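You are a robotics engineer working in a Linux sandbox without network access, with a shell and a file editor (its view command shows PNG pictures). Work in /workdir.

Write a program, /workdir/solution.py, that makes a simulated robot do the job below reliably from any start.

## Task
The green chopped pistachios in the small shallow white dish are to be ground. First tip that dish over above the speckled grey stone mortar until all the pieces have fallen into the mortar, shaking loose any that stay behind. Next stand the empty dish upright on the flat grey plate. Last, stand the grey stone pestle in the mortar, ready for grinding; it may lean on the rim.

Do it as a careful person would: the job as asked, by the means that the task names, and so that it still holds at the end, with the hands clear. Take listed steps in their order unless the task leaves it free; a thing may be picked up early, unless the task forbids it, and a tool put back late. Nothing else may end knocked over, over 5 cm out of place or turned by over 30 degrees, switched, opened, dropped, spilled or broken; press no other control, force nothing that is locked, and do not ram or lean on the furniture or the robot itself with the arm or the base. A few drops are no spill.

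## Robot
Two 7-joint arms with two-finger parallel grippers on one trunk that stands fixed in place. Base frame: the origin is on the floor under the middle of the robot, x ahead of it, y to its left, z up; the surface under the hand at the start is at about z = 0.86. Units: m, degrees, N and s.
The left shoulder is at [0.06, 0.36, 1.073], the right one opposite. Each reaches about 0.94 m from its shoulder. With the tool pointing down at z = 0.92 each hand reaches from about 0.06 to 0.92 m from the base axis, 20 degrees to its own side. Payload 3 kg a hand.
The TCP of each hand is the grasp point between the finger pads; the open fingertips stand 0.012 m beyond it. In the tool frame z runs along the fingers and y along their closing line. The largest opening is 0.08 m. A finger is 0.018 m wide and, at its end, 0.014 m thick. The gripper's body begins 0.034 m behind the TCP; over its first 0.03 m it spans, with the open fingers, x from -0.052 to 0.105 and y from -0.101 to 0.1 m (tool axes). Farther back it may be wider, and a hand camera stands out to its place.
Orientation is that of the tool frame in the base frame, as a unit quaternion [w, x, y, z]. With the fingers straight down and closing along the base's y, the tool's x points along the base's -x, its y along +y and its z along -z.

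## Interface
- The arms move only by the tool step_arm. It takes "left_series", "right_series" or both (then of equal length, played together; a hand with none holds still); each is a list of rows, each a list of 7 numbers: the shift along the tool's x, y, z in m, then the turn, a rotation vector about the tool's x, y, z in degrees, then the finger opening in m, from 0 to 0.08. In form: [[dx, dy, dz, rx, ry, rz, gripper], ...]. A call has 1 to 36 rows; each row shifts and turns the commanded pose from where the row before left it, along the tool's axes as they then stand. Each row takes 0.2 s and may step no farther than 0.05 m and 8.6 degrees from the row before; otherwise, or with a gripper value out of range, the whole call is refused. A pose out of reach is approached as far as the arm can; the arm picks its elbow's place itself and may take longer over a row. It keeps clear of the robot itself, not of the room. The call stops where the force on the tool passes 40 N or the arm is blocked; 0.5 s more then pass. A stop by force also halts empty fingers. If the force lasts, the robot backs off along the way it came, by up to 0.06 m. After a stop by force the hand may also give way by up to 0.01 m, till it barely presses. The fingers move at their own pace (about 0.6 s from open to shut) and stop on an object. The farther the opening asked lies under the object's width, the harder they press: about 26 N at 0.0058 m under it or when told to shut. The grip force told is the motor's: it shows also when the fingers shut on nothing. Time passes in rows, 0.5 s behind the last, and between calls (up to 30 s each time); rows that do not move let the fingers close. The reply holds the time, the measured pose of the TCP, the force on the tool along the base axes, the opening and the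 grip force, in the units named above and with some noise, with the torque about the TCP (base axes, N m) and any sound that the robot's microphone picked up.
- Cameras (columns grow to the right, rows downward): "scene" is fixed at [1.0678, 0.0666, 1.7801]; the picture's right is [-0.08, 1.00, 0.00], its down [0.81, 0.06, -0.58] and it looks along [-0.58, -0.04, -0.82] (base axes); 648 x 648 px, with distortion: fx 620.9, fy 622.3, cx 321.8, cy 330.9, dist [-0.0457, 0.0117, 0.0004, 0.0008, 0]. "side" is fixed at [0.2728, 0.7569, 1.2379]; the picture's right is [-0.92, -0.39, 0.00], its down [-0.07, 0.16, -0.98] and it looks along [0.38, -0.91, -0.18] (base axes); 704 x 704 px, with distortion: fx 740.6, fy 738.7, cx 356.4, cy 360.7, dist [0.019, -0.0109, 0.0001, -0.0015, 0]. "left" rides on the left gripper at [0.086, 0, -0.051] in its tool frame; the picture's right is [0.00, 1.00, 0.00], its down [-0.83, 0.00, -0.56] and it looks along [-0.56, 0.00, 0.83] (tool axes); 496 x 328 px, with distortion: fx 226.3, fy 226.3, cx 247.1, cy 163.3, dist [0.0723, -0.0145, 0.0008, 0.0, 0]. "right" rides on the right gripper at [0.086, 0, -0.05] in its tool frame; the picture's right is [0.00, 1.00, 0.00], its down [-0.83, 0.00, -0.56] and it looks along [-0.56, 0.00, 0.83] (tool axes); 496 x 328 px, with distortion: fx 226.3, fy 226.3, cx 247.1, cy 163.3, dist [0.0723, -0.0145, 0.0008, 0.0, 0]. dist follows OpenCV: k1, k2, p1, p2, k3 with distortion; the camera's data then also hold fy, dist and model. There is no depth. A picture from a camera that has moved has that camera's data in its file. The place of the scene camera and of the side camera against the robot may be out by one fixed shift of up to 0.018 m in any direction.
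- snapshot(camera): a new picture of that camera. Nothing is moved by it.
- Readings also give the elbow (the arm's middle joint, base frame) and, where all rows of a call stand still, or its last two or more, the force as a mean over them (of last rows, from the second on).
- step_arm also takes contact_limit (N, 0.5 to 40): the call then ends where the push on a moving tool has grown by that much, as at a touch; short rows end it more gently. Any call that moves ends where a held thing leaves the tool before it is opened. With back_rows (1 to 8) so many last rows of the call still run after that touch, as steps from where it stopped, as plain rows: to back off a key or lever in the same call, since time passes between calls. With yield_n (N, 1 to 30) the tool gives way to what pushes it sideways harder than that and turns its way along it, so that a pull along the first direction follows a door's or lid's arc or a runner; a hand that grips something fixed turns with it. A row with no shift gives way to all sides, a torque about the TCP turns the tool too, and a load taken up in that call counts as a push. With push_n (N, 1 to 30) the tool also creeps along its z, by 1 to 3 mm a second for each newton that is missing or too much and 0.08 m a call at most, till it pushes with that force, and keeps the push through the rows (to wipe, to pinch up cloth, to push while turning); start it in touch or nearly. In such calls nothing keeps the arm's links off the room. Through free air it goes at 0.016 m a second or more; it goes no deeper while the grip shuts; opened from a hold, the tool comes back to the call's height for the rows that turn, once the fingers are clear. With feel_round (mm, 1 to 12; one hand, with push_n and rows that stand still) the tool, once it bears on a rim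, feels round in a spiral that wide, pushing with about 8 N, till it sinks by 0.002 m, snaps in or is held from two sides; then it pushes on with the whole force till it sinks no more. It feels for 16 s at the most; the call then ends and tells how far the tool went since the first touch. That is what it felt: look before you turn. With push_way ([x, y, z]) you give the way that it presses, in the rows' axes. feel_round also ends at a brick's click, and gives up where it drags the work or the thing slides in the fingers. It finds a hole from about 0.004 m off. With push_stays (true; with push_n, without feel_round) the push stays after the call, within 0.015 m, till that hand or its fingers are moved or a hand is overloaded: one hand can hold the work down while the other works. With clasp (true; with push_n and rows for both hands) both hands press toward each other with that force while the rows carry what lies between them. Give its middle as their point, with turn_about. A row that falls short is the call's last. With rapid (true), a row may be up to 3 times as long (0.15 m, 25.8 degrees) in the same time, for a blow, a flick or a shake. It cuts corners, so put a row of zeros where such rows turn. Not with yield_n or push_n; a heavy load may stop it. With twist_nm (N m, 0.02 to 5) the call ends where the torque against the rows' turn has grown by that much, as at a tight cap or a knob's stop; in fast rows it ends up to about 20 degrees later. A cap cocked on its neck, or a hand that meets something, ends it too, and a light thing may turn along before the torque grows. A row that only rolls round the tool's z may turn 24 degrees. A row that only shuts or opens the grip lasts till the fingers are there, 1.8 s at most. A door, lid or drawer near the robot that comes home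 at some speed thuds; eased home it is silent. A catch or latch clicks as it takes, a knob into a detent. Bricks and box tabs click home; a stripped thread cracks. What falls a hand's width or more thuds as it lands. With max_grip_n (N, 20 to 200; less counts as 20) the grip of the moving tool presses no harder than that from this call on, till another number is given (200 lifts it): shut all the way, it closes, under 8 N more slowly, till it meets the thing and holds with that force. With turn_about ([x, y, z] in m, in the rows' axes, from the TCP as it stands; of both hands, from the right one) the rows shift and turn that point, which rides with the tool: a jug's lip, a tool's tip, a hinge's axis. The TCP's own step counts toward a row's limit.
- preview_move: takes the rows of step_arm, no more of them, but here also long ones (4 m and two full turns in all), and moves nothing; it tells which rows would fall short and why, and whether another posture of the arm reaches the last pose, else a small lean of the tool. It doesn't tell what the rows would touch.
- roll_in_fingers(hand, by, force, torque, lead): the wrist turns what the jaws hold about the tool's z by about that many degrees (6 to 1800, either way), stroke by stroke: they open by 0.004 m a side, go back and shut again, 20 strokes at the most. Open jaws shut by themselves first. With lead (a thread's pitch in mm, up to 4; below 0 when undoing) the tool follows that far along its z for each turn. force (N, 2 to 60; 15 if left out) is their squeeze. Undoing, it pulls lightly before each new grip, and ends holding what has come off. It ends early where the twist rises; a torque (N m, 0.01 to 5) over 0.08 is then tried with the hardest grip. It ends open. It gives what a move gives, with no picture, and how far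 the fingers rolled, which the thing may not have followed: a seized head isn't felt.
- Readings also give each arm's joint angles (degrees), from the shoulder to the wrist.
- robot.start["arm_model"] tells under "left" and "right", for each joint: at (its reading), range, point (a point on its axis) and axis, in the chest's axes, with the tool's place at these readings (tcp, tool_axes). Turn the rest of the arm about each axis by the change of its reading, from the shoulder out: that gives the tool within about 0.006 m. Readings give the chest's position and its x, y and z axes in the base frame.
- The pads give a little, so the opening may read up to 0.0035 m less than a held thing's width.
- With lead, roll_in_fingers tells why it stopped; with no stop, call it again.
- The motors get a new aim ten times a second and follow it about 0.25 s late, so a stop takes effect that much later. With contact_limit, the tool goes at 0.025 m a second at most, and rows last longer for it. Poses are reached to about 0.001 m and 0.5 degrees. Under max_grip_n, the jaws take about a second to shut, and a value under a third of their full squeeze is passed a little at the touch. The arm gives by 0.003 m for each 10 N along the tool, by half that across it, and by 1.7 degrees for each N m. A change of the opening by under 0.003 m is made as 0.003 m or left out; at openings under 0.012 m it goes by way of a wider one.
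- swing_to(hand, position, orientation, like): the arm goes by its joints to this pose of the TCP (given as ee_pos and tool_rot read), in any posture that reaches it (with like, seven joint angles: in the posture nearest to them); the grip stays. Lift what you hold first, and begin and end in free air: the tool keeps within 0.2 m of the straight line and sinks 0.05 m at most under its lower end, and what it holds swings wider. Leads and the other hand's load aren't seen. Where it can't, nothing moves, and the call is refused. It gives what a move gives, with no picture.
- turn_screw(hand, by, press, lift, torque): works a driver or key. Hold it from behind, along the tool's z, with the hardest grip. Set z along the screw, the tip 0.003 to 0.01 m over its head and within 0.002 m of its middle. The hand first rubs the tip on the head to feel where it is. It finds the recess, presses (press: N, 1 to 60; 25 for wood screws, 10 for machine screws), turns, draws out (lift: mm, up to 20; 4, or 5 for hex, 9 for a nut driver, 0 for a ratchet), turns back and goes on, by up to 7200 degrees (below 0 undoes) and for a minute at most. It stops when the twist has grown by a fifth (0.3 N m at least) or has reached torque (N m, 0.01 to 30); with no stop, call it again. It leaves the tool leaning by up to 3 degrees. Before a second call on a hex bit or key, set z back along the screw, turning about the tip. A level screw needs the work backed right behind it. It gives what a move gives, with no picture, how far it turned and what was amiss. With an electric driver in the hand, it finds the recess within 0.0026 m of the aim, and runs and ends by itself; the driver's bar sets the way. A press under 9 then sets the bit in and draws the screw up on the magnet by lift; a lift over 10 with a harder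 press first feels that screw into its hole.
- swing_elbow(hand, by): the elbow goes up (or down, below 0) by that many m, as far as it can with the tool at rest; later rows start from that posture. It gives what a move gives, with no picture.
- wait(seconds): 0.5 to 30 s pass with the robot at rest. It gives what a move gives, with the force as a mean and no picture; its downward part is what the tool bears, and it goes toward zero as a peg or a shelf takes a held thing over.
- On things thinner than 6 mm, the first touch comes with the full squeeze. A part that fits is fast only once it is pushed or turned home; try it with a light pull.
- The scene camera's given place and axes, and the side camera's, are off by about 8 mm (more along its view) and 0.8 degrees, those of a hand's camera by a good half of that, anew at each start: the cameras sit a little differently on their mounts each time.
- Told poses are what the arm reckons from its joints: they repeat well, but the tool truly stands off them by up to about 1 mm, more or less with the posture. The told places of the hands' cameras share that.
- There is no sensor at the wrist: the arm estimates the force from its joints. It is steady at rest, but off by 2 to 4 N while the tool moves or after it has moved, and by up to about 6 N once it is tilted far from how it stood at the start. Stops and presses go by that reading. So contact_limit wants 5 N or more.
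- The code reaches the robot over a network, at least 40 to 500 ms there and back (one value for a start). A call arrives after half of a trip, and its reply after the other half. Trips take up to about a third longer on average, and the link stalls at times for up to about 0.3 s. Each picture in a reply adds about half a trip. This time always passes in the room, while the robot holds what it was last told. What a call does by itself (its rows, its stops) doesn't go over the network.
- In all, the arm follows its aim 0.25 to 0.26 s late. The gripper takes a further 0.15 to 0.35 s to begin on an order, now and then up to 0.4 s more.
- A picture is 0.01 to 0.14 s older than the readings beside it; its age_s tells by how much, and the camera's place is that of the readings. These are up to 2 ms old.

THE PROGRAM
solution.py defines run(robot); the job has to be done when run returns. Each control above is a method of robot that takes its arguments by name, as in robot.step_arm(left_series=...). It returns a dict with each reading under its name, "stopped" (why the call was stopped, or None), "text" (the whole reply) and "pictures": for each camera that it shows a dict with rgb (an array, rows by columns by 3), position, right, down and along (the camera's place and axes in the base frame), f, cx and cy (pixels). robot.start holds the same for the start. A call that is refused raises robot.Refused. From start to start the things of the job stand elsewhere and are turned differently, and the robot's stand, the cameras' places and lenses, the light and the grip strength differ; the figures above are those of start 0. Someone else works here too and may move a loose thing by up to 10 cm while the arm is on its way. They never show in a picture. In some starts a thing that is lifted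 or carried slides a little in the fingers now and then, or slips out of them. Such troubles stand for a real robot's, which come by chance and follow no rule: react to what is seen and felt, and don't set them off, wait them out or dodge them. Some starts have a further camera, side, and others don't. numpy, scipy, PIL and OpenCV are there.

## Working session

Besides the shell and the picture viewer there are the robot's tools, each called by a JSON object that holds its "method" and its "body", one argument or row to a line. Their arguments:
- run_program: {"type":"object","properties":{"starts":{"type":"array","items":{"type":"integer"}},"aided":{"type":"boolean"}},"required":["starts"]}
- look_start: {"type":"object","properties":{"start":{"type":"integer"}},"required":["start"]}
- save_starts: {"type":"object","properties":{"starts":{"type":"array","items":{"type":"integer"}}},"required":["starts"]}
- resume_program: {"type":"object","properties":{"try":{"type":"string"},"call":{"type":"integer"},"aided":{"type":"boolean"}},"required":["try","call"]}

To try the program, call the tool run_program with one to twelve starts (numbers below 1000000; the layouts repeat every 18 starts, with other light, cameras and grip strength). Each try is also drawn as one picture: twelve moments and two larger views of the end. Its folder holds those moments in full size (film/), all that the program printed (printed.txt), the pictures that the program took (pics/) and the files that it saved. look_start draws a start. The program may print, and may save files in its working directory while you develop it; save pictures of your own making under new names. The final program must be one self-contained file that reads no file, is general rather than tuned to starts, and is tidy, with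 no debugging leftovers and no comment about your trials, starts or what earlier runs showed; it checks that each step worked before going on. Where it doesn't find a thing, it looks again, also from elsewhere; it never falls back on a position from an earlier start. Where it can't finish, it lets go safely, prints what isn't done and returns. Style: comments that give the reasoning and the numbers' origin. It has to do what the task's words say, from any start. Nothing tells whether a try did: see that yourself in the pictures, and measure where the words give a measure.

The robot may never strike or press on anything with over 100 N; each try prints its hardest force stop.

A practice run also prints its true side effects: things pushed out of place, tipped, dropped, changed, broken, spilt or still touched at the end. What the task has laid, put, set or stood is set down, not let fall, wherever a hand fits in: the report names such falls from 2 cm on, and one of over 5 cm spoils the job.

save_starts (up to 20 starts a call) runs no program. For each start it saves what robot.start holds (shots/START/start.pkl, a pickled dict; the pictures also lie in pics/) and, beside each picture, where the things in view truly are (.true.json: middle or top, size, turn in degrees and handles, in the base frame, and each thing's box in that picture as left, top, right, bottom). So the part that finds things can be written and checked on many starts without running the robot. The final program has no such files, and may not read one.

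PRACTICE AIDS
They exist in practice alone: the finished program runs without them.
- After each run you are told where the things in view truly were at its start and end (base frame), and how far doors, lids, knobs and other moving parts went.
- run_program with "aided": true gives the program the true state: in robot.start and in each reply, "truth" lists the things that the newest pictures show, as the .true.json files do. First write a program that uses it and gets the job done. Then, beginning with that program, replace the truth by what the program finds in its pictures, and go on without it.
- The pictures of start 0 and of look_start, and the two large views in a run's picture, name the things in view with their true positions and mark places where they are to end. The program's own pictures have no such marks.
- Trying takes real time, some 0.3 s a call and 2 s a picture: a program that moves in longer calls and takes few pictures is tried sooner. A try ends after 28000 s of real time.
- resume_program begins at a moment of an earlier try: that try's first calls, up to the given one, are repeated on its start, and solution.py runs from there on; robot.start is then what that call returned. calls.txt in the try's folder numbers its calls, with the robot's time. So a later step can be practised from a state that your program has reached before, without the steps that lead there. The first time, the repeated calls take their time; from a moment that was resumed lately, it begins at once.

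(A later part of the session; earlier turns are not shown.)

```bash
cd /workdir; cat src/e_job.py
```

```text
# ---------------------------------------------------------------- the table, and getting about over it

CELL = 0.005
CELLS = on_table(places(CELL)).reshape(*[len(np.arange(low, high, CELL)) for low, high in AREA], 3)
LOW_CLUTTER, TALL_CLUTTER = 0.05, 0.125         # heights taken for small things, and for those over 0.14 m wide
CLOSE_LOOK = 0.36                               # from farther off, a camera's error of aim can shift a fit by over 0.005
SPILL = 5                                       # cells with crumbs in them; about ten pieces
PASSAGE = TABLE + 0.13                          # what travels stays above this: over the mortar and tall clutter


def disc(radius):
    return cv2.getStructuringElement(cv2.MORPH_ELLIPSE, (2 * round(radius / CELL) + 1,) * 2)


def distances(mask):
    """For each cell, how far off the nearest marked one is."""
    return ndimage.distance_transform_edt(~mask) * CELL if mask.any() else np.ones(mask.shape)


def cell_values(grid, points):
    return ndimage.map_coordinates(grid, np.moveaxis(points[..., :2] - CELLS[0, 0, :2], -1, 0) / CELL, order=1, mode='nearest')


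def middle(name, place):
    return place[:3, 3] + place[:3, 0] * (PESTLE_MIDDLE if name == 'pestle' else 0)


def moved(name, before, after):
    return apart(*[carried(place, COLUMNS[name][:, :3]) for place in (before, after)]).max()


def blocked(tools, target, centres, radii):
    """For cameras on tools at these poses: the share of a target's surroundings that is out of view or behind balls."""
    eyes = carried(tools, CAMERA[None])
    rays = target + heading(np.arange(0.0, 360, 45)) * 0.07 + UP * 0.04 - eyes
    sight = tools[:, None, :3, :3] @ SIGHT
    offsets = centres.reshape(-1, 3) - eyes[:, :, None]
    along = (dot(offsets, rays[:, :, None]) / dot(rays, rays)[:, :, None]).clip(0, 1)
    behind = norm(offsets - along * rays[:, :, None], axis=-1).reshape(len(tools), -1, len(centres), len(radii)) < radii
    astray = (angle_between(rays, sight) > 24) | (norm(rays, axis=-1) > 0.58)
    return (behind.any(-1) | astray[..., None]).mean((1, 2))


class Workplace:
    """What is known of the things and the arms, how it is kept up to date, and how the arms get about."""

    def __init__(self, robot):
        self.robot = robot
        self.arms = [Arm(robot, 'left'), Arm(robot, 'right')]
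        self.at = {}                            # pose of each thing, as last seen standing
        self.doubted = set()                    # things that have to be looked for before the next step
        self.missed_at = {name: [] for name in RESTING}     # places at which a look did not show the thing
        self.stopped_at = []                    # tool poses at which a hand met something unforeseen
        self.holder = self.hold = None          # the arm that holds a thing, and its Hold
        self.as_taken = self.in_hand = None     # that thing's pose in the tool frame, at first and now
        self.tipped = self.spilt = self.pestle_raised = self.bulb_felt = False
        self.low_clutter = self.tall_clutter = self.inland = np.ones(CELLS.shape[:2])

    @property
    def held(self):
        return self.hold.name if self.hold else None

    def slipped(self):
        return self.hold is not None and self.holder.width < self.hold.widths[0] / 2

    def other(self, arm):
        return self.arms[arm is self.arms[0]]

    def offset(self, name, other):
        """Level distance between two things."""
        return apart(self.at[name][:3, 3], self.at[other][:3, 3]) if name in self.at and other in self.at else np.inf

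    def view(self, arm, picture=None):
        """A hand camera's picture, with the robot's own parts left out."""
        picture = picture or self.robot.snapshot(camera=arm.side)['pictures'][arm.side]
        view = View(picture, arm.pose[:3, :3] @ arm.camera_shift)
        view.hide_balls(*self.other(arm).body())
        view.hide_balls(*[part[:FINGERS] for part in arm.body()])
        return view

    def views(self):
        return [self.view(arm) for arm in self.arms]

    def survey(self):
        """Set the hand cameras right, find the four things and map the rest of the table."""
        views = []
        for arm in self.arms:
            picture = self.robot.start['pictures'].get(arm.side) or self.robot.snapshot(camera=arm.side)['pictures'][arm.side]
            arm.camera_shift = camera_shift(View(picture), arm.pose, arm.width)
            views.append(self.view(arm, picture))
        unseen = [name for name in RESTING if not self.sight(name, views)]
        self.map_table(views + [view for name in unseen for view in self.locate(name)])

    def find(self, name, view, near):
        """The best fit of a thing in a view, and its score, which is 1 or more for a sure one."""
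        # Stone would be taken for stone and the filled mortar for the dish, and the dish may stand on the plate.
        other = {'pestle': 'mortar', 'dish': 'mortar' if self.tipped else None, 'plate': 'dish'}.get(name)
        bodies = [hull(other, self.at[other])] if other in self.at and other != self.held else []
        if name == 'pestle' and self.pestle_raised:
            place, score = find_pestle_in_mortar(view, self.at['mortar'])
            if score >= 1:
                return place, score
            # A shaft that sticks out of the mortar would pass for a pestle on the table behind it.
            bodies.append(carried(combine(self.at['mortar'], YAWS, leaning(np.array([10, 30, 50]))), X[None] * 0.14)[:, 0])
        if self.held:
            bodies.append(hull(self.held, self.holder.pose @ self.in_hand))
        view = view.without(bodies, 0.85 if near is None or name == 'dish' else 0.55)
        if name == 'dish':
            on_plate = 'plate' in self.at and near is not None and apart(near, self.at['plate'][:3, 3]) < PLATE_R
            return find_dish(view, near, not self.tipped, PLATE_FLOOR * on_plate)
        if name == 'pestle':
            # A good fit scores about 1; touch tells the two ends apart more surely than sight does.
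            return find_pestle(view, near, self.at.get(name, np.zeros((4, 4))), 0.2 if self.bulb_felt else 0.025, self.pestle_raised)
        return (find_mortar if name == 'mortar' else find_plate)(view, near)

    def sight(self, name, views, near=None):
        """Search these views for a thing, the nearest or clearest first, and note its place if it shows."""
        if near is None:
            fits = sorted((self.find(name, view, near) for view in views), key=lambda fit: -fit[1])
        else:
            fits = (self.find(name, view, near) for view in sorted(views, key=lambda view: norm(view.eye - near)))
        for place, score in fits:
            if score >= 1:
                self.at[name] = place
                self.doubted.discard(name)
                return True
        # A pestle may roll far, and nothing else on the table looks like it.
        return name == 'pestle' and near is not None and self.sight(name, views)

    def locate(self, name):
        """Look for a thing from here, from several sides of its last place, and all over the table; gives the views."""
        last = [middle(name, self.at[name])] if name in self.at else []
        if last and self.sight(name, views := self.views(), last[0]):
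            return views
        tried = [arm.aim[:3, 3] for arm in self.arms]
        for number, spot in enumerate(last * 3 + list(on_table(lattice((0.6, 0.8), (0.2, 0.0, -0.25))))):
            paths = shift(on_table(spot)) @ lookouts([0.33, 0.40], [10, 25, 40])
            # Seen along its shaft, a pestle shows little.
            end_on = (paths[:, 0, :3, :3] @ SIGHT @ self.at[name][:3, 0]) ** 2 if name == 'pestle' and last else 0
            options = []
            for arm in self.arms:
                if arm is not self.holder:
                    centres, radii = self.other(arm).body()
                    costs = self.rate(arm, paths, OPEN) + 5 * blocked(paths[:, 0], spot, centres[None], radii)
                    costs += 4 * np.exp(-cdist(paths[:, 0, :3, 3], tried) / 0.08).sum(1) + 4 * end_on
                    options += zip(costs, itertools.repeat(arm), paths)
            with contextlib.suppress(OutOfReach):
                arm = self.set_out(options)[1]
                tried.append(arm.aim[:3, 3])
                if self.sight(name, views := [self.view(arm)], spot if number < 3 * len(last) else None):
                    return views
        raise Failure(f'the {name} cannot be found')

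    def check(self, name, *views):
        """Look whether a thing is still in its place, right before a move that depends on that."""
        before = self.at[name]
        # A thing that was twice found unmoved after it did not show is merely hidden from here.
        confirmed = sum(moved(name, before, place) < 0.015 for place in self.missed_at[name]) >= 2
        for view in views:
            place, score = self.find(name, view, middle(name, before))
            if score >= 1:
                gone = moved(name, before, place) > 0.02
                if gone or norm(view.eye - place[:3, 3]) < CLOSE_LOOK:
                    self.at[name] = place
                if gone:
                    raise Trouble(f'the {name} is no longer where it was')
                return
            # A half hidden thing fits less well; but by chance the best fit would hardly land on the old place.
            confirmed |= score > 0.1 and moved(name, before, place) < 0.012
        if not confirmed:
            self.missed_at[name].append(before)
            self.doubted.add(name)
            raise Trouble(f'the {name} does not show where it was')

    def check_grip(self):
        """Feel that the thing is still held, and see how a dish now sits in the fingers; gives the view."""
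        arm = self.holder
        if self.slipped():
            raise Trouble(f'the {self.held} has slipped out')
        view = self.view(arm)
        if self.held == 'dish':
            self.in_hand = fit_held_dish(view, arm.pose, self.as_taken)
        self.note_spill(view.without([hull(self.held, arm.pose @ self.in_hand), hull('mortar', self.at['mortar'])], 1))
        return view

    def note_spill(self, view):
        """Look for pieces on the bare table.  Seen at a slant, clutter covers some of the table behind it."""
        covered = 0.02 + LOW_CLUTTER * apart(CELLS, view.eye) / (view.eye[2] - TABLE)
        seen, crumbs = view.sample(CELLS[np.minimum(self.low_clutter, self.inland) > covered], view.crumbs)
        self.spilt |= np.sum(seen * crumbs) > SPILL

    def map_table(self, views):
        """Mark as clutter what no view shows as bare table, and measure the bare room round the mortar."""
        bare = np.zeros(CELLS.shape[:2], bool)
        busy = bare.copy()
        for view in views:
            seen, plain = view.sample(CELLS, view.plain)
            # Specks and veins go first; closing then fills the outlines of white bowls.
            rough = cv2.morphologyEx((seen & (plain < 0.5)).astype(np.uint8), cv2.MORPH_OPEN, np.ones((2, 2)))
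            rough = cv2.morphologyEx(rough, cv2.MORPH_CLOSE, disc(0.015)) > 0
            bare |= seen & ~rough
            for name, place in self.at.items():
                view.hide(hull(name, place))
            busy |= rough & view.sample(CELLS)[0]
        clutter = cv2.morphologyEx((busy & ~bare).astype(np.uint8), cv2.MORPH_OPEN, disc(0.01))      # drops the table's edges
        self.low_clutter = distances(clutter > 0)
        self.tall_clutter = distances(cv2.morphologyEx(cv2.morphologyEx(clutter, cv2.MORPH_CLOSE, disc(0.04)), cv2.MORPH_OPEN, disc(0.07)) > 0)
        # The table top is taken to be the hull of the bare patch that the mortar stands in.
        patches = ndimage.label(distances(~bare) > 0.012)[0]
        counts = np.bincount(patches[apart(CELLS, self.at['mortar'][:3, 3]) < 0.15], minlength=2)
        top = np.zeros(bare.shape, np.uint8)
        if patches.any():
            cv2.fillConvexPoly(top, cv2.convexHull(cv2.findNonZero((patches == counts[1:].argmax() + 1).astype(np.uint8))), 1)
        self.inland = distances(top == 0) - distances(top > 0)

    def obstacles(self, gone=None):
        """(name, top, radius) of the columns of the things that stand on the table."""
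        for name in sorted((self.at.keys() & COLUMNS.keys()) - {gone, self.held}):
            for x, y, z, radius in COLUMNS[name]:
                yield name, (self.at[name] @ [x, y, 0, 1])[:3] + UP * z, radius

    def room(self, points, gone=None):
        """How much bare table there is round these points."""
        return np.min([cell_values(np.minimum(self.low_clutter, self.inland), points)]
                      + [apart(points, top) - radius for _, top, radius in self.obstacles(gone)], 0)

    def rate(self, arm, paths, opening, target=None, gone=None, joints=None, avoid=None):
        """A cost for each tool path, infinite if it is out of reach or hits something.

        The fingers may come near the target and the plate under a dish; the thing that is gone (or held) is not in the way.
        """
        postures, costs = arm.postures(paths, joints)
        centres, radii = arm.balls(postures, opening)
        height = centres[..., 2]
        gaps = height - TABLE - radii
        gaps[..., :FINGERS] = np.inf
        for name, top, radius in self.obstacles(gone):
            gap = np.hypot((apart(centres, top) - radius).clip(0), (height - top[2]).clip(0)) - radii
            first = FINGERS if name == target or (name, target) == ('plate', 'dish') else 0
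            gaps[..., first:] = np.minimum(gaps, gap)[..., first:]
        gaps = gaps.min(1)
        costs += np.where(gaps.min(1) < 0.002, np.inf, np.exp(-gaps.clip(0) / 0.012).sum(1))
        # The clutter's heights are only assumed, so it makes a path dear but not impossible.
        for grid, top, weight in ((self.low_clutter, LOW_CLUTTER, 1.0), (self.tall_clutter, TALL_CLUTTER, 0.2)):
            gaps = np.hypot(cell_values(grid, centres), (height - TABLE - top).clip(0)) - radii
            costs += weight * np.exp(-gaps.min(1).clip(-0.015) / 0.012).sum(1)
        for place in self.stopped_at:
            costs += 5 * (np.abs(paths - place) < [0.1, 0.1, 0.1, 0.02]).all((2, 3)).any(1)      # within 6 degrees and 0.02 m
        if avoid is not None:
            gaps = np.array([(cdist(path.reshape(-1, 3), avoid[0]) - avoid[1] - np.tile(radii, len(path))[:, None]).min() for path in centres])
            costs += np.where(gaps < 0.025, np.inf, 2 * np.exp(-gaps.clip(0) / 0.04))
        return costs

    def travel_height(self, arm):
        """How high the TCP has to be for whatever hangs from the hand to pass over everything."""
        below = arm.aim[2, 3] - hull(self.held, arm.aim @ self.in_hand)[:, 2].min() if arm is self.holder else 0.03
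        return max([PASSAGE] + [top[2] + 0.04 for _, top, _ in self.obstacles()]) + below

    def way_to(self, arm, path, avoid=None):
        """The better way to a path's first pose; None if there is none."""
< truncated lines 263-356 >
...p(0.0, max_grip_n=hold.squeeze)
        if hold is BY_RIM:
            path = self.better_pinch(arm, path)
        self.bulb_felt = hold is BY_THIN_END and arm.width > hold.widths[1]
        if self.bulb_felt:
            self.at[name] = self.at[name] @ inv(RESTING[name]) @ spin(UP, 180) @ RESTING[name]
        if not hold.widths[0] < arm.width < hold.widths[1]:
            raise Trouble(f'the grip on the {name} reads {arm.width:.4f} m')
        self.doubted.discard(name)
        self.holder, self.hold, self.way_up = arm, hold, path
        self.as_taken = self.in_hand = inv(hold.settled(grip))
        self.pestle_raised |= hold is BY_THIN_END
        arm.go(path[3:], GENTLE)

    def better_pinch(self, arm, path):
        """Pinch again higher if a fingertip is wedged in the bend, or half a flat on; gives the path so changed."""
        dish = self.at['dish']
        for low, high, choices in ((BY_RIM.widths[1], 0.012, lambda: [path @ back(0.002)]),
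                                   (BY_RIM.widths[0], ASTRIDE, lambda: (dish @ spin(UP, [FLAT / 2, -FLAT / 2]) @ inv(dish))[:, None] @ path)):
            if low < arm.width < high:
                paths = np.array(choices())
                costs = self.rate(arm, paths[:, 2:], BY_RIM.opening, 'dish', joints=arm.joints)
                if np.isfinite(costs.min()):
                    path = paths[costs.argmin()]
                    arm.grip(BY_RIM.opening)
                    arm.go(path[2], GENTLE)
                    arm.grip(0.0)
        return path

    def check_pinch(self):
        """A dish is not safe to pour from once it has rolled onto a flat, or slid by nearly half of the pads' 0.012 m."""
        slide = (carried(self.in_hand, -DISH_R * X[None]) - carried(self.as_taken, -DISH_R * X[None]))[0, 2]
        if self.regrips < 4 and (slide > 0.005 or self.holder.width < ON_FLAT):
            self.regrips += 1
            raise BadGrip('the dish has shifted in the fingers')

    def check_swing(self):
        """See how the raised pestle sits in the fingers, while it shows against the table and not against the mortar."""
        arm = self.holder
        self.in_hand = fit_held_pestle(self.check_grip().without([hull('mortar', self.at['mortar'])], 0.5), arm.pose, self.as_taken)
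        if angle_between(self.in_hand[:3, 0], self.as_taken[:3, 0]) > 30:
            raise BadGrip('the pestle has not swung upright')

    def carry(self, goal, paths):
        """Bring the held thing to the start of the best of these paths, and give that path."""
        tools = self.tools(goal, paths)
        costs = self.rate(self.holder, tools, self.holder.width, goal) + makeshift(paths)
        costs += 0.002 * norm(rotation_vector(tools[:, 0] @ inv(self.holder.aim)), axis=1)
        return self.set_out(zip(costs, itertools.repeat(self.holder), tools, paths), goal if goal in COLUMNS else None)[3]

    def check_both(self, goal):
        """Look at the held thing and at its goal, which the idle hand's camera watches too."""
        own = self.check_grip()
        if goal in COLUMNS:
            self.check(goal, own, self.view(self.other(self.holder)))

    def lower(self, goal, place, leeway):
        """Down till the held thing is felt to stand, or has gone by the leeway beyond where it should."""
        target = self.tools(goal, place)
        self.holder.move(shift(unit((target - self.holder.aim)[:3, 3]) * leeway) @ target, FEELING, contact_limit=TOUCH)
        if self.slipped():
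            raise Trouble(f'the {self.held} has slipped out')
        above = (self.holder.pose - target)[2, 3]
        if above > leeway + 0.008:
            self.doubted |= {goal} & COLUMNS.keys()
            raise Trouble(f'the {self.held} touched something {above:.3f} m too high')

    def release(self):
        arm, hold = self.holder, self.hold
        self.at[hold.name] = arm.pose @ self.in_hand
        self.doubted.add(hold.name)
        self.holder = self.hold = None
        arm.grip(hold.opening)
        arm.move(arm.aim @ back(0.05), (0.01, 3))
        arm.go(arm.raised(arm.aim, max(self.travel_height(arm), arm.aim[2, 3] + 0.03)), STEADY)
        return arm

    def set_down(self, goal, paths):
        path = self.carry(goal, paths)
        for pace in (STEADY, GENTLE):
            self.check_both(goal)
            self.holder.go(self.tools(goal, path[1]), pace)
        self.lower(goal, path[2], 0.003)
        return self.release()

    def let_go(self, for_reach):
        """Lay the pestle back as it was taken; stand the dish on a bare spot that is near, or that both arms reach well."""
        arm = self.holder
        if self.held == 'dish':
            way = apart(CELLS, (arm.aim @ self.in_hand)[:3, 3])
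            reach = np.max([apart(CELLS, each.shoulder) for each in self.arms], 0).clip(0.72)
            worth = 5 * self.room(CELLS).clip(max=0.10) - (reach + 0.2 * way if for_reach else way)
            self.at['spot'] = shift(CELLS.reshape(-1, 3)[worth.argmax()])
            self.set_down('spot', settings())
        elif self.held:
            # Till the bulb is down, the hand makes up for a swing that differs from the planned one.
            way_down = self.way_up[:1:-1].copy()
            way_down[:3] = way_down[:3] @ self.as_taken @ inv(self.in_hand)
            self.set_out([(0, arm, way_down)])
            arm.move(way_down, GENTLE, contact_limit=2 * TOUCH)
            self.in_hand = inv(arm.pose) @ self.at['pestle']
            self.release()

    def raising_costs(self, places, limit=np.inf):
        """How ill these places of the lying pestle suit its raising: by the table's edge, by room, and by reach.

        Should it slip, it topples in the plane of its swing, with its middle up to 0.09 m behind or 0.14 m ahead of
        the bulb's place, and may then bounce and roll.  Reach is not worked out where the rest is over the limit.
        """
        edge = cell_values(self.inland, carried(places, np.outer([-0.09, 0.14], X))).min(1)
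        costs = 100 * (EDGE_ROOM - edge).clip(0) + 2 * np.exp(-self.room_round(places) / 0.03)
        paths = np.concatenate([raisings(grip) for grip in BY_THIN_END.grips])
        for index in np.flatnonzero(costs < limit):
            costs[index] += min(NO_REACH, *[self.rate(arm, places[index] @ paths, BY_THIN_END.opening, gone='pestle').min() for arm in self.arms])
        return costs

    def room_round(self, places):
        """The least bare room round the lying pestle at each of these places."""
        return np.min(self.room(carried(places, np.outer(PESTLE_BALLS[:, 0], X)), 'pestle') - PESTLE_BALLS[:, 1], -1)

    def slide_pestle(self, gain):
        """Draw the pestle over bare table to a place from which raising it costs less by at least the gain."""
        start = self.at['pestle']
        ways = start @ np.array([between(LEVEL, slide @ LEVEL, [0.25, 0.5, 0.75, 1]) for slide in SLIDES]) @ inv(LEVEL)
        slides = SLIDES[self.room_round(ways).min(1) >= min(self.room_round(start) - 0.002, 0.015)]
        limit = self.raising_costs(start[None])[0] - gain
        costs = self.raising_costs(start @ slides, limit)
        # Held by the bulb, the pestle trails its thin end on the table, so it can only be pulled.
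        pulling = np.where((angle_between(slides[:, :3, 3], -X) < 35) & (np.abs(twist(slides)) < 1), 1, np.inf)
        order = np.argsort(costs)[:np.sum(costs < limit)]
        for first in range(0, len(order), 20):
            some = order[first:first + 20]
            with contextlib.suppress(OutOfReach):
                self.take(BY_ANY_PART, lambda arm, grip: costs[some] + (pulling[some] if grip[0, 3] < PESTLE_BALANCE / 2 else 0), slides=slides[some])
                self.slides += 1
                return self.release()
        raise OutOfReach('the pestle cannot be brought to a better place')

    def pour(self):
        if not self.held:
            self.take(BY_RIM, lambda arm, grip: self.outlook(arm, 'dish', grip, 'mortar', pourings())
                      + min(self.outlook(arm, 'dish', grip, 'plate', platings()), 5), 'mortar')
        arm = self.holder
        self.check_grip()
        self.check_pinch()
        path = self.carry('mortar', pourings())
        self.check_both('mortar')
        self.check_pinch()
        arm.go(self.tools('mortar', path[:LAST_LOOK + 1]), (0.012, 5))
        self.check_both('mortar')
        self.check_pinch()
        self.tipped = True
        # Slowly, so that the pieces trickle over the lip and do not bounce out.
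        arm.go(self.tools('mortar', path[LAST_LOOK:]), (0.006, 2.5))
        self.pours += 1
        for stroke in (*SHAKES, None):
            self.empty = green_area(self.check_grip(), arm.pose @ self.in_hand) < ONE_PIECE
            if self.empty or not stroke:
                break
            # Straight up and down, so that what comes loose falls into the mortar.
            arm.play(shift(np.outer([stroke, 0] * 4, UP)) @ self.tools('mortar', path[-1]))
        arm.go(self.tools('mortar', path[LAST_LOOK:][::-1]), BRISK)
        self.check_both('mortar')

    def stand_dish(self):
        if not self.held:
            self.take(BY_RIM, lambda arm, grip: min(self.outlook(arm, 'dish', grip, 'plate', platings()), 50), 'plate')
        view = self.view(self.set_down('plate', platings()))
        self.doubted.add('plate')
        # From above, the whole inside shows.
        self.check('dish', view)
        self.doubted.discard('dish')
        self.empty = green_area(view, self.at['dish']) < ONE_PIECE

    def stand_pestle(self):
        if not self.held and self.at['pestle'][2, 0] > 0.5:
            self.take(BY_TOP, lambda arm, grip: self.outlook(arm, 'pestle', grip, 'mortar', standings()), 'mortar')
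        elif not self.held:
            if self.slides < 3:
                with contextlib.suppress(OutOfReach):
                    return self.slide_pestle(SLIDE_GAIN)
            try:
                self.take(BY_THIN_END, lambda arm, grip: self.outlook(arm, 'pestle', swung(grip), 'mortar', standings()), 'mortar')
            except OutOfReach:
                return self.slide_pestle(-np.inf)
            self.slides = 0
            self.check_swing()
            self.holder.grip(0.0, max_grip_n=FULL_SQUEEZE)
        arm = self.holder
        path = self.carry('mortar', standings())
        self.check_both('mortar')
        arm.go(self.tools('mortar', path[0]), STEADY)
        arm.go(self.tools('mortar', path[1]), GENTLE, contact_limit=TOUCH)
        self.check_both('mortar')
        arm.go(self.tools('mortar', path[1:3]), GENTLE)
        # Pieces under the bulb, and how far the pestle has slid in the fingers, are hard to see: so much leeway.
        self.lower('mortar', path[3], 0.010)
        self.release()

    def inspect(self):
        """With the hands clear, look at everything once more, and so from another side."""
        self.retire()
        self.doubted |= RESTING.keys()
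        self.inspected = True

    def dish_on_plate(self):
        """The plate's flat floor is 0.055 m in radius."""
        return self.held != 'dish' and self.offset('dish', 'plate') < 0.045

    def pestle_stands(self):
        return self.held != 'pestle' and self.offset('pestle', 'mortar') < MORTAR_BORE and self.at['pestle'][2, 0] > 0.5

    def next_step(self):
        if not self.empty and self.pours < POURS:
            return self.pour
        if not self.dish_on_plate():
            return self.stand_dish
        return self.inspect if self.pestle_stands() else self.stand_pestle

    def recover(self, trouble):
        """Back out of a step that went wrong."""
        if self.holder:
            self.holder.grip(0.0)               # right after a slip, the fingers are still closing
        if self.slipped():
            self.at[self.held] = self.holder.pose @ self.in_hand
            self.doubted.add(self.held)
            self.holder = self.hold = None
        if self.hold is BY_ANY_PART:
            self.release()
        for arm in self.arms:
            if arm is self.holder:
                if self.held == 'dish':
                    dish = arm.aim @ self.in_hand
                    arm.move(pose(turn(UP, twist(dish)), dish[:3, 3] + UP * 0.01) @ inv(self.in_hand), STEADY)
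                arm.move(arm.raised(arm.aim, self.travel_height(arm)), STEADY)
            elif arm.aim[2, 3] < PASSAGE:
                arm.grip(min(max(arm.opening, arm.width + 0.015), OPEN))
                arm.move(arm.aim @ back(PASSAGE + 0.03 - arm.aim[2, 3]), STEADY)
        if isinstance(trouble, BadGrip):
            self.let_go(isinstance(trouble, OutOfReach))
        if isinstance(trouble, OutOfReach):
            self.retire()

    def retire(self):
        """Empty hands go back to where they began; where they hinder each other, they first draw apart."""
        for arm in self.arms * 2:
            if arm is not self.holder:
                arm.swing_home()
                if not arm.at_home() and arm.aim[2, 3] > self.travel_height(arm):
                    arm.move(shift(0.1 * unit((arm.aim - self.other(arm).aim)[:3, 3] * [1, 1, 0])) @ arm.aim, STEADY)

    def work(self):
        self.survey()
        last = None
        for _ in range(ROUNDS):
            try:
                if last:
                    self.recover(last)
                last = None
                for name in sorted(self.doubted):
                    self.locate(name)
                step = self.next_step()
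                if step == self.inspect and self.inspected:
                    return
                self.inspected = False
                step()
            except Trouble as trouble:
                print(f'Trying again: {trouble}.')
                last = trouble
        raise Failure('too many steps went wrong')

    def abandon(self):
        """Put down what is held: in a good place if that can be done, else on whatever is under it."""
        try:
            self.recover(BadGrip())
        except Trouble:
            if self.holder:
                self.holder.move(shift(UP * (TABLE + 0.02 - self.holder.aim[2, 3])) @ self.holder.aim, GENTLE, contact_limit=TOUCH)
                with contextlib.suppress(Trouble):
                    self.release()


def run(robot):
    job = Job(robot)
    try:
        job.work()
    except (Failure, Trouble) as failure:
        print(f'Giving up: {failure}.')
        job.abandon()
    job.retire()
    undone = [words for done, words in ((job.empty, 'the dish is not empty'),
                                        (not job.spilt, 'some pistachios lie on the table'),
                                        (job.dish_on_plate() and 'dish' not in job.doubted, 'the dish is not on the plate'),
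                                        (job.pestle_stands() and 'pestle' not in job.doubted, 'the pestle does not stand in the mortar'))
              if not done]
    print(f'Not done: {"; ".join(undone)}.' if undone else 'The job is done.')
```

```bash
cd /workdir; sed -n 260,360p src/e_job.py
```

```text
    def way_to(self, arm, path, avoid=None):
        """The better way to a path's first pose; None if there is none."""
        ways = arm.ways_to(path[0], self.travel_height(arm))
        _, costs = arm.postures(np.concatenate([ways[:, 1:], [path] * 2], 1), arm.joints)
        if avoid is not None:
            costs += self.rate(arm, ways[:, 1:], arm.opening, joints=arm.joints, avoid=avoid)
        return ways[costs.argmin()] if np.isfinite(costs.min()) else None

    def stand_by(self, arm, busy, way, path, watched):
        """Bring the idle arm out of the busy one's way and path, and to where it has the watched thing in view."""
        centres, radii = busy.balls(busy.postures(np.concatenate([way, path])[None], busy.joints)[0][0], busy.opening)
        if arm is self.holder:
            # It must not tilt what it holds.
            spots = [arm.aim, *[pose(arm.aim[:3, :3], spot[:3, 3]) for spot in (arm.rest, arm.aside)]]
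        else:
            spots = [arm.aim, arm.rest, arm.aside]
            if watched:
                spots += list((shift(self.at[watched][:3, 3]) @ lookouts([0.38, 0.48], [30, 45]))[:, 0])
        spots = np.array(spots)
        costs = self.rate(arm, spots[:, None], arm.opening, avoid=(centres.reshape(-1, 3), np.tile(radii, len(centres))))
        costs += 2 * norm((spots - arm.aim)[:, :3, 3], axis=1) + 0.5 * (np.arange(len(spots)) > 0)
        if watched:
            costs += 5 * blocked(spots, self.at[watched][:3, 3], centres[len(way):], radii)
        for index in np.argsort(costs)[:8]:
            if not np.isfinite(costs[index]):
                break
            if index == 0:
                return True
            own_way = self.way_to(arm, spots[index:index + 1], busy.body())
            if own_way is not None and arm.reaches(own_way):
                arm.go([*own_way, spots[index]], BRISK)
                return True
        return False

    def set_out(self, options, watched=None):
        """Go to the start of the cheapest (cost, arm, tool path, ...) that the robot can follow, and give that option."""
        for option in sorted((option for option in options if np.isfinite(option[0])), key=lambda option: option[0])[:10]:
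            arm, path = option[1:3]
            way = self.way_to(arm, path)
            if way is not None and self.stand_by(self.other(arm), arm, way, path, watched) and arm.reaches(np.concatenate([way, path])):
                arm.go([*way, path[0]], BRISK)
                return option
        raise OutOfReach('there is no way for the hand to its next place')


# ---------------------------------------------------------------- the job

ROUNDS = 25                                     # steps in all, repeated ones included
POURS = 3                                       # what sticks through so many is left in the dish
SHAKES = (0.02, 0.035, 0.045)                   # ever longer strokes
EDGE_ROOM = 0.08                                # so far a fallen pestle may bounce and roll
SLIDE_GAIN = 3                                  # a slide has to be worth as much as 0.03 m more room to the edge
NO_REACH = 20                                   # and so a place out of reach is as bad as one 0.2 m nearer to it
ONE_PIECE = 1.5                                 # square mm of green; a piece is 3 mm or more across


class Job(Workplace):

    def __init__(self, robot):
        super().__init__(robot)
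        self.pours = self.regrips = self.slides = 0
        self.empty = self.inspected = False
        self.way_up = None                      # the tool path by which the held thing was taken

    def tools(self, goal, paths, in_hand=None):
        """The tool poses that take the held thing along paths to a goal."""
        return self.at[goal] @ paths @ inv(self.in_hand if in_hand is None else in_hand)

    def outlook(self, arm, name, grip, goal, paths):
        """Cost of the best path on to a goal, if the thing is taken with this grip."""
        return np.min(self.rate(arm, self.tools(goal, paths, inv(grip)), 0.01, goal, gone=name) + makeshift(paths))

    def take(self, hold, outlook, watched=None, **details):
        """Pick a thing up with the arm and grip that suit both its place and the outlook on what comes next."""
        name, ideal = hold.name, hold.grips[0]
        paths = np.array([hold.paths(grip, **details) for grip in hold.grips])
        options = []
        for arm in self.arms:
            rated = self.rate(arm, self.at[name] @ np.concatenate(paths), hold.opening, name).reshape(paths.shape[:2])
            for grip, choices, costs in zip(hold.grips, paths, rated):
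                if np.isfinite(costs.min()):
                    askew = angle_between(grip[:3, 2], ideal[:3, 2]) + np.degrees(np.arccos(min(abs(grip[:3, 1] @ ideal[:3, 1]), 1)))
                    # The camera sees most of a pestle from its thin end.
                    costs = costs + outlook(arm, grip) + 0.03 * askew + 0.5 * (name == 'pestle' and grip[0, 0] < 0)
                    options += [(cost, arm, self.at[name] @ path, grip, path) for cost, path in zip(costs, choices)]
        _, arm, _, grip, path = self.set_out(options, watched)
        arm.grip(hold.opening)
        for pace in (STEADY, GENTLE):
            self.check(name, self.view(arm))
            arm.go(self.at[name] @ path[1], pace)
        self.doubted.add(name)
        path = self.at[name] @ path
        if arm.move(path[2], GENTLE, contact_limit=TOUCH + 2) and norm((arm.pose - path[2])[:3, 3]) > 0.003:
            self.stopped_at.append(arm.pose)
            raise Trouble(f'the hand was stopped on its way to the {name}')
        arm.grip(0.0, max_grip_n=hold.squeeze)
        if hold is BY_RIM:
            path = self.better_pinch(arm, path)
        self.bulb_felt = hold is BY_THIN_END and arm.width > hold.widths[1]
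        if self.bulb_felt:
```

```bash
cd /workdir; cat src/c_arm.py src/d_paths.py
```

```text
# ---------------------------------------------------------------- the arms

# The hand as balls (x, y, z, radius) in the tool frame, from the gripper's data and the arm's looks.
FINGER = np.array([(0, 0.007, 0.003, 0.010), (0, 0.009, -0.010, 0.011), (0, 0.018, -0.026, 0.012)])
FINGERS = 2 * len(FINGER)
HAND = np.array([(0, y, -0.066, 0.033) for y in (-0.072, -0.036, 0, 0.036, 0.072)]
                + [(0, -0.086, -0.050, 0.017), (0, 0.086, -0.050, 0.017), (-0.034, 0, -0.054, 0.024),
                   (0.090, 0, -0.059, 0.026), (0.050, 0, -0.080, 0.016),                      # camera and its stalk
                   (0, 0, -0.130, 0.070), (0, 0, -0.190, 0.055), (0, 0, -0.250, 0.052)])      # wrist
# The forearm: (share of the way from wrist to elbow, offset toward the robot's middle, radius).
FOREARM = np.array([(0, -0.005, 0.055), (0, 0.075, 0.058), (0.22, 0.080, 0.045), (0.45, 0.045, 0.065),
                    (0.70, 0, 0.070), (1, 0, 0.100)])

CAMERA, WRIST = np.array([0.086, 0, -0.051]), np.array([0, 0, -0.21])
SIGHT_ANGLE = -28                               # about the tool's y: the middle of the view that the fingers leave free
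SIGHT = turn(Y, SIGHT_ANGLE) @ UP
EASY_REACH = 0.74                               # from shoulder to wrist; the arm is straight at 0.80
DOWN = pose(np.diag([-1.0, 1.0, -1.0]))         # the tool pointing straight down
OPEN = 0.08
BRISK, STEADY, GENTLE, FEELING = (0.04, 7.5), (0.02, 6), (0.006, 3), (0.003, 3)     # paces: m and degrees a row of 0.2 s
LIGHT_SQUEEZE, FULL_SQUEEZE = 20, 200           # N; the least and the greatest limit that the grip takes
TOUCH = 7                                       # N; the force reading is off by up to 4 N while the arm moves


class Trouble(Exception):
    """A step did not go as planned.  It is tried again from what can then be seen."""


class BadGrip(Trouble):
    """What is held has to be put down and taken anew."""


class OutOfReach(BadGrip):
    """No arm can get there as things stand."""


class Failure(Exception):
    """The job cannot be finished."""


class Arm:
    """One arm: a model of it to plan with, and its moves."""

    def __init__(self, robot, side):
        self.robot, self.side = robot, side
        model = robot.start['arm_model'][side]
        chest = pose(np.transpose(robot.start['chest axes']), robot.start['chest position'])
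        self.axes = unit(model['axis'] @ chest[:3, :3].T)
        self.points = carried(chest, np.array(model['point']))
        self.tool = chest @ pose(Rotation.from_matrix(np.transpose(model['tool_axes'])).as_matrix(), model['tcp'])
        self.zero = np.array(model['at'])
        self.low, self.high = np.array(model['range']).T
        # The arm is stretched where joint 4 reads 26, and the wrist loses a freedom where joint 6 reads 0.
        self.low[[3, 5]] = 27, 6
        self.shoulder = self.points[0]
        self.inward = -np.sign(self.shoulder[1])
        self.note(robot.start)
        self.aim = self.pose                    # rows count from the commanded pose, not the measured one
        self.opening = min(self.width, OPEN)
        self.rest = self.pose
        self.aside = shift(self.shoulder + [0.32, -0.12 * self.inward, 0.15]) @ DOWN
        self.camera_shift = np.zeros(3)

    def note(self, reply):
        quaternion = np.roll(reply[self.side + '_tool_rot'], -1)
        self.pose = pose(Rotation.from_quat(quaternion).as_matrix(), reply[self.side + '_ee_pos'])
        self.joints = np.array(reply[self.side + '_joint angles'])
        self.width = reply[self.side + '_width']

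    def links(self, joints):
        """How each link has moved since the start, for joint angles (..., 7)."""
        rotations = turn(self.axes, joints - self.zero)
        steps = pose(rotations, self.points - (rotations @ self.points[..., None])[..., 0])
        return np.stack(list(itertools.accumulate(np.moveaxis(steps, -3, 0), np.matmul)), -3)

    def solve(self, goals, joints, rounds):
        """Joint angles for tool poses by damped least squares, and how far each misses (0.2 m count as 1 rad).

        Joint 3 stays, and so the elbow stays up; the real arm, which may also swing its elbow, can do no less.
        """
        for _ in range(rounds):
            links = self.links(joints)
            tool = links[:, -1] @ self.tool
            miss = np.hstack([(goals - tool)[:, :3, 3], 0.2 * np.radians(rotation_vector(goals @ inv(tool)))])
            axes = (links[..., :3, :3] @ self.axes[..., None])[..., 0]
            levers = tool[:, None, :3, 3] - carried(links, self.points[:, None])[..., 0, :]
            effect = np.concatenate([np.cross(axes, levers), 0.2 * axes], -1)
            effect[:, 2] = 0
            step = np.degrees(effect @ np.linalg.solve(np.swapaxes(effect, 1, 2) @ effect + 1e-4 * np.eye(6), miss[..., None]))[..., 0]
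            joints = joints + step / np.maximum(np.abs(step).max(1, keepdims=True) / 25, 1)
            joints[:, :6] = np.clip(joints[:, :6], self.low[:6], self.high[:6])
        return joints, norm(miss, axis=1)

    def postures(self, paths, joints=None):
        """Joint angles along tool paths (n x k poses), and a cost for each that grows near the joints' limits."""
        if joints is None:
            joints = np.tile(self.zero * [1, 1, 0, 1, 0, 1, 1], (len(paths), 1))
            seed = self.links(joints[:1])[0, -1] @ self.tool
            joints[:, 6] += twist(inv(seed) @ paths[:, 0]) * np.sign(self.axes[6] @ self.tool[:3, 2])
            joints, _ = self.solve(paths[:, 0], joints, 10)
            middle = (self.low[6] + self.high[6]) / 2
            joints[:, 6] = (joints[:, 6] - middle + 180) % 360 - 180 + middle
        else:
            joints = np.tile(joints, (len(paths), 1))
        postures, costs = [], np.zeros(len(paths))
        for goals in np.swapaxes(paths, 0, 1):
            joints, miss = self.solve(goals, joints, 7)
            margin = np.minimum(joints - self.low, self.high - joints).min(1)
            costs = np.maximum(costs, np.where((miss > 0.001) | (margin < 0), np.inf, np.exp(-margin.clip(0) / 15) + 3 * np.exp(-margin.clip(0) / 8)))
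            postures.append(joints)
        return np.stack(postures, 1), costs

    def balls(self, joints, opening):
        """The hand and forearm as centres (..., m, 3) and radii (m); the fingers come first."""
        finger = FINGER + [0, opening / 2, 0, 0]
        hand = np.concatenate([finger, finger * [1, -1, 1, 1], HAND])
        links = self.links(joints)
        elbow = carried(links[..., 3, :, :], self.points[3:4])
        wrist = carried(links[..., 4, :, :], self.points[5:6])
        inward = links[..., 4, None, :3, :3] @ self.axes[5] * self.inward
        forearm = wrist + FOREARM[:, :1] * (elbow - wrist) + FOREARM[:, 1:2] * inward
        return (np.concatenate([carried(links[..., 6, :, :] @ self.tool, hand[:, :3]), forearm], -2),
                np.concatenate([hand[:, 3], FOREARM[:, 2]]))

    def body(self):
        """The balls as the arm now stands; the measured pose takes the model's error out."""
        centres, radii = self.balls(self.joints, self.width)
        return carried(self.pose @ inv(self.links(self.joints)[-1] @ self.tool), centres), radii

    def raised(self, place, height):
        """A pose brought up to a height, and as much nearer as eases an arm that is close to being stretched."""
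        rise = UP * max(height - place[2, 3], 0)
        wrist = carried(place, WRIST[None])[0] - self.shoulder
        level = np.sqrt(max(norm(wrist) - 0.012, EASY_REACH) ** 2 - (wrist + rise)[2] ** 2)
        return shift(rise - unit(wrist * [1, 1, 0]) * max(norm(wrist[:2]) - level, 0)) @ place

    def ways_to(self, goal, height):
        """Two ways to a pose at no less than a height, which turn about the vertical in either sense."""
        start, end = self.raised(self.aim, height), self.raised(goal, height)
        fractions = np.linspace(0, 1, 10)
        short = twist(end @ inv(start))
        ways = []
        for angle in (short, short - np.copysign(360, short)):
            way = between(start, pose(turn(UP, -angle) @ end[:3, :3], end[:3, 3]), fractions)
            way[:, :3, :3] = turn(UP, angle * fractions) @ way[:, :3, :3]
            ways.append(way)
        return np.array(ways)

    def rows(self, poses):
        steps = inv(np.concatenate([[self.aim], poses[:-1]])) @ poses
        return {self.side + '_series': np.column_stack([steps[:, :3, 3], rotation_vector(steps), np.full(len(steps), self.opening)]).tolist()}

    def reaches(self, poses):
        """The robot's own word on a path."""
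        try:
            return 'fall short' not in self.robot.preview_move(**self.rows(poses))['text']
        except self.robot.Refused:
            return False

    def play(self, poses, **options):
        """One row for each pose; gives the reason if the arm did not get through them."""
        try:
            reply = self.robot.step_arm(**self.rows(poses), **options)
        except self.robot.Refused as refusal:
            return str(refusal)
        self.note(reply)
        # Poses are reached to about 0.001 m and 0.5 degrees; a greater miss means that the aim is not known.
        miss = max(norm((self.pose - poses[-1])[:3, 3]) / 0.0015, norm(rotation_vector(inv(self.pose) @ poses[-1])))
        self.aim = poses[-1] if miss < 1 and not reply['stopped'] else self.pose
        return reply['stopped'] or ('it fell short' if miss > 5 else None)

    def move(self, keys, pace, **options):
        """Go through key poses in straight lines; gives the reason if the arm was stopped."""
        poses = []
        for start, end in itertools.pairwise([self.aim, *np.reshape(keys, (-1, 4, 4))]):
            rows = max(norm((end - start)[:3, 3]) / pace[0], norm(rotation_vector(inv(start) @ end)) / pace[1])
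            count = int(np.ceil(rows - 1e-3))
            poses += list(between(start, end, np.arange(1, count + 1) / count)) if count else []
        for first in range(0, len(poses), 36):
            stopped = self.play(np.array(poses[first:first + 36]), **options)
            if stopped:
                return stopped
        return None

    def go(self, keys, pace, **options):
        stopped = self.move(keys, pace, **options)
        if stopped:
            raise Trouble(f'the {self.side} arm stopped: {stopped}')

    def grip(self, opening, **options):
        self.opening = opening
        self.play(self.aim[None], **options)

    def at_home(self):
        return np.abs(self.aim - self.rest).max() < 0.02

    def swing_home(self):
        """Back to the pose and posture of the start, from high enough for the swing to sink and stray."""
        if not self.at_home():
            self.move(self.raised(self.aim, 1.16), STEADY)
        if not self.at_home() and self.pose[2, 3] > 1.12:
            start = self.robot.start
            with contextlib.suppress(self.robot.Refused):
                self.note(self.robot.swing_to(hand=self.side, position=start[self.side + '_ee_pos'],
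                                              orientation=start[self.side + '_tool_rot'], like=self.zero.tolist()))
                self.aim = self.pose


# ---------------------------------------------------------------- grips and paths

# A path is a row of key poses of the held thing (or of the empty tool) in the frame of the thing it leads to.
# The functions give many paths that are all the same to the task, but not to the arm.
YAWS = spin(UP, np.arange(0.0, 360, 15))[:, None]
# Level moves that a lying pestle may be given, in its own frame: a shift, and a turn about where it balances.
LEVEL = shift(X * PESTLE_BALANCE) @ spin(Y, -PESTLE_SLOPE)
SLIDES = combine(LEVEL, shift([0 * X, *[length * way for length in (0.06, 0.12) for way in heading(np.arange(0.0, 360, 30))]]),
                 spin(UP, [0, 35, -35, 70, -70]), inv(LEVEL))[1:]

# Tipping: (angle, the lip's place ahead of the mortar's middle, its height over the rim).  The lip stays as low
# as the foot of the dish, and later the palm, allow, and a little short because the pieces fall forward.
TIPPING = np.array([(0, 0.030, 0.065), (25, 0.015, 0.045), (50, 0.0, 0.032), (70, -0.008, 0.025), (90, -0.010, 0.025),
                    (105, -0.010, 0.040), (118, -0.008, 0.054), (128, -0.005, 0.070)])
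LAST_LOOK = 2                                   # index of the last angle at which no piece falls yet
PESTLE_SWING = 70                               # so far its weight turns the pestle in a light pinch
PESTLE_LEAN = 22                                # off plumb: under 19 the bulb slides off the wall, over 26 it may skid
SWING_ERROR = 12                                # the swing is seen no better than this


def back(distance):
    """A step back along the fingers."""
    return shift(UP * -distance)


def reaching(grip):
    """Tool poses over the thing, just short of it, and on it."""
    return [grip @ back(0.135), grip @ back(0.04), grip]


def liftings(grip):
    return YAWS @ np.array([*reaching(grip), shift(UP * 0.03) @ grip])


def swung(grip, angle=PESTLE_SWING):
    """The grip once the pestle has swung about its knob."""
    return shift(X * PESTLE_KNOB) @ spin(Y, angle) @ shift(X * -PESTLE_KNOB) @ grip


def raisings(grip):
    """The fingers lift the thin end in an arc about the bulb, till the pestle is plumb.

    At first the bulb stays on the table and the pestle turns in the pinch.  For the rest, where its weight has
    little lever, it hangs free and the hand turns with it.
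    """
    rise, lift = np.array([(15, 0), (30, 0), (45, 0.001), (58, 0.003), (PESTLE_SWING, 0.010), (90 + PESTLE_SLOPE, 0.020)]).T
    return np.array([[*reaching(grip), *shift(np.outer(lift, UP)) @ spin(Y, -rise) @ swung(grip, rise.clip(max=PESTLE_SWING))]])


def uprootings(grip):
    return spin(X, np.arange(0.0, 360, 30))[:, None] @ np.array([*reaching(grip), shift(X * 0.02) @ grip])


def squared(grip):
    """The grip once jaws that stood askew to the lying pestle have shut, and turned it."""
    return pose(turn(UP, 90 - bearing(grip[:3, 1]) % 180) @ grip[:3, :3], grip[:3, 3])


def slidings(grip, slides):
    """The pestle is eased off the table by 3 mm and drawn along."""
    ease = shift(UP * 0.003)
    return np.array([[*reaching(grip), *ease @ between(grip, end, [0, 0.5, 1]), end] for end in slides @ squared(grip)])


class Hold(NamedTuple):
    """A way to take a thing."""
    name: str
    grips: np.ndarray                           # tool poses in the thing's frame; the first is the ideal
    paths: Callable                             # from a grip to the tool paths that take the thing with it
    opening: float                              # on the way in and out
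    widths: tuple                               # what a good grip reads; the pads give by up to 0.003
    squeeze: float = FULL_SQUEEZE
    settled: Callable = np.asarray              # from a grip to what it has become when the thing is carried


# The dish is wider than the jaws open, so they pinch its wall, leaning as the wall does.  With the TCP level with
# the rim the inner fingertip ends just over the bend to the floor.  A sideways lean adds reach.  The lightest
# squeeze is ample for so light a dish, and jolts the pieces least should the pinch give and catch again.
BY_RIM = Hold('dish', combine(shift([-DISH_R, 0, 0.0015]), spin(Y, -DISH_WALL), spin(UP, [90, -90]), DOWN,
                              [back(-0.0018), spin(Y, -18), spin(Y, 18)]), liftings, 0.018, (0.0012, 0.0055), LIGHT_SQUEEZE)
# The wall has 14 flats.  On a flat the pinch reads 0.0028 and lets the dish slide; astride the edge between two
# it reads 0.0043 and holds far better.
FLAT, ON_FLAT, ASTRIDE = 360 / 14, 0.0032, 0.0038
# Taken by the knob, the pestle (3 N) pulls with 0.2 N m.  The lightest pinch holds about a third of that, so it
# works as a hinge in which the bulb stays down.  The fingertips pass 0.002 to 0.005 m over the table.  A hand that
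# leans toward the bulb has to have its camera on the other side.
BY_THIN_END = Hold('pestle', combine(shift([PESTLE_KNOB - 0.007, 0, 0.0015]),
                                     [*combine(spin(Y, [0, 8, 16, 24]), spin(UP, [180, 0])), *spin(Y, [-8, -15]) @ spin(UP, 180)],
                                     DOWN), raisings, 0.056, (0.021, 0.033), LIGHT_SQUEEZE, swung)
# A pestle that stands on end is taken from above.
BY_TOP = Hold('pestle', combine(shift(X * (PESTLE_KNOB + 0.001)), spin(Y, [90, 70, 110]), DOWN), uprootings, 0.066, (0.021, 0.033))
# If the thin end is too far off, or too near the mortar for the palm, the pestle is first moved by another part.
BY_ANY_PART = Hold('pestle', combine(shift([(PESTLE_BALANCE, 0, 0.005), (0.005, 0, 0.003)]), spin(UP, [0, 25, -25]),
                                     spin(Y, [0, 12, -12]), spin(X, [0, 9, -9]), spin(UP, [180, 0]), DOWN),
                   slidings, 0.066, (0.021, 0.042), settled=squared)


def pourings():
    """The lip opposite the grip goes down: no finger is in the way, and the weight does not twist the pinch."""
    angle, ahead, height = TIPPING.T
    return YAWS @ shift(np.outer(ahead, X) + np.outer(MORTAR_H + height, UP)) @ spin(Y, angle) @ shift(X * -DISH_R)


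def settings(height=0.0, short=0.0):
    """The dish comes from the side of the grip down on a surface at this height, so much short of the middle."""
    return YAWS @ shift([(-short - 0.03, 0, height + 0.12), (-short, 0, height + 0.025), (-short, 0, height)]) @ RESTING['dish']


def platings():
    """The plate's floor is flat to 0.055 m from its middle, so the foot may stand 0.02 m off it to spare reach."""
    return np.concatenate([settings(PLATE_FLOOR), settings(PLATE_FLOOR, 0.02)])


def standings():
    """The pestle goes plumb into the bore, leans till its shaft lies on the rim, and slides down to the floor.

    The hand leans less than that, and the rim turns the pestle the rest of the way in the pinch: so no gap is left,
    through which it would fall and kick the bulb away.  It may lean either way in that hinge, and to spare reach it
    may lean already as it goes in, with room to swing back.
    """
    leant = leaning(PESTLE_LEAN) @ shift(np.outer([0.018, 0], X)) @ swung(pose(), -SWING_ERROR)
    bulbs = np.outer([MORTAR_H + 0.025 + BULB, MORTAR_FLOOR + 0.03 + BULB], UP)
    paths = [YAWS @ np.concatenate([pose(turn(Y, lean - 90), bulbs - X * room), leant]) for lean, room in ((0, 0), (PESTLE_LEAN, 0.012))]
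    return np.concatenate([path @ spin(X, roll) for path in paths for roll in (0, 180)])


def makeshift(paths):
    """A cost for each path, by how far it departs from the first in the thing's tilt at the start and place at the end."""
    return 0.15 * angle_between(paths[:, 0, 2, :3], paths[0, 0, 2, :3]) + 25 * norm(paths[:, -1, :2, 3], axis=1)


def lookouts(distances, slants):
    """Tool poses from which the camera has the origin in its line of sight."""
    return combine(YAWS[::2], spin(Y, slants), shift(np.outer(distances, UP)), spin(Y, SIGHT_ANGLE), spin(UP, 180), DOWN,
                   shift(-CAMERA))[:, None]
```

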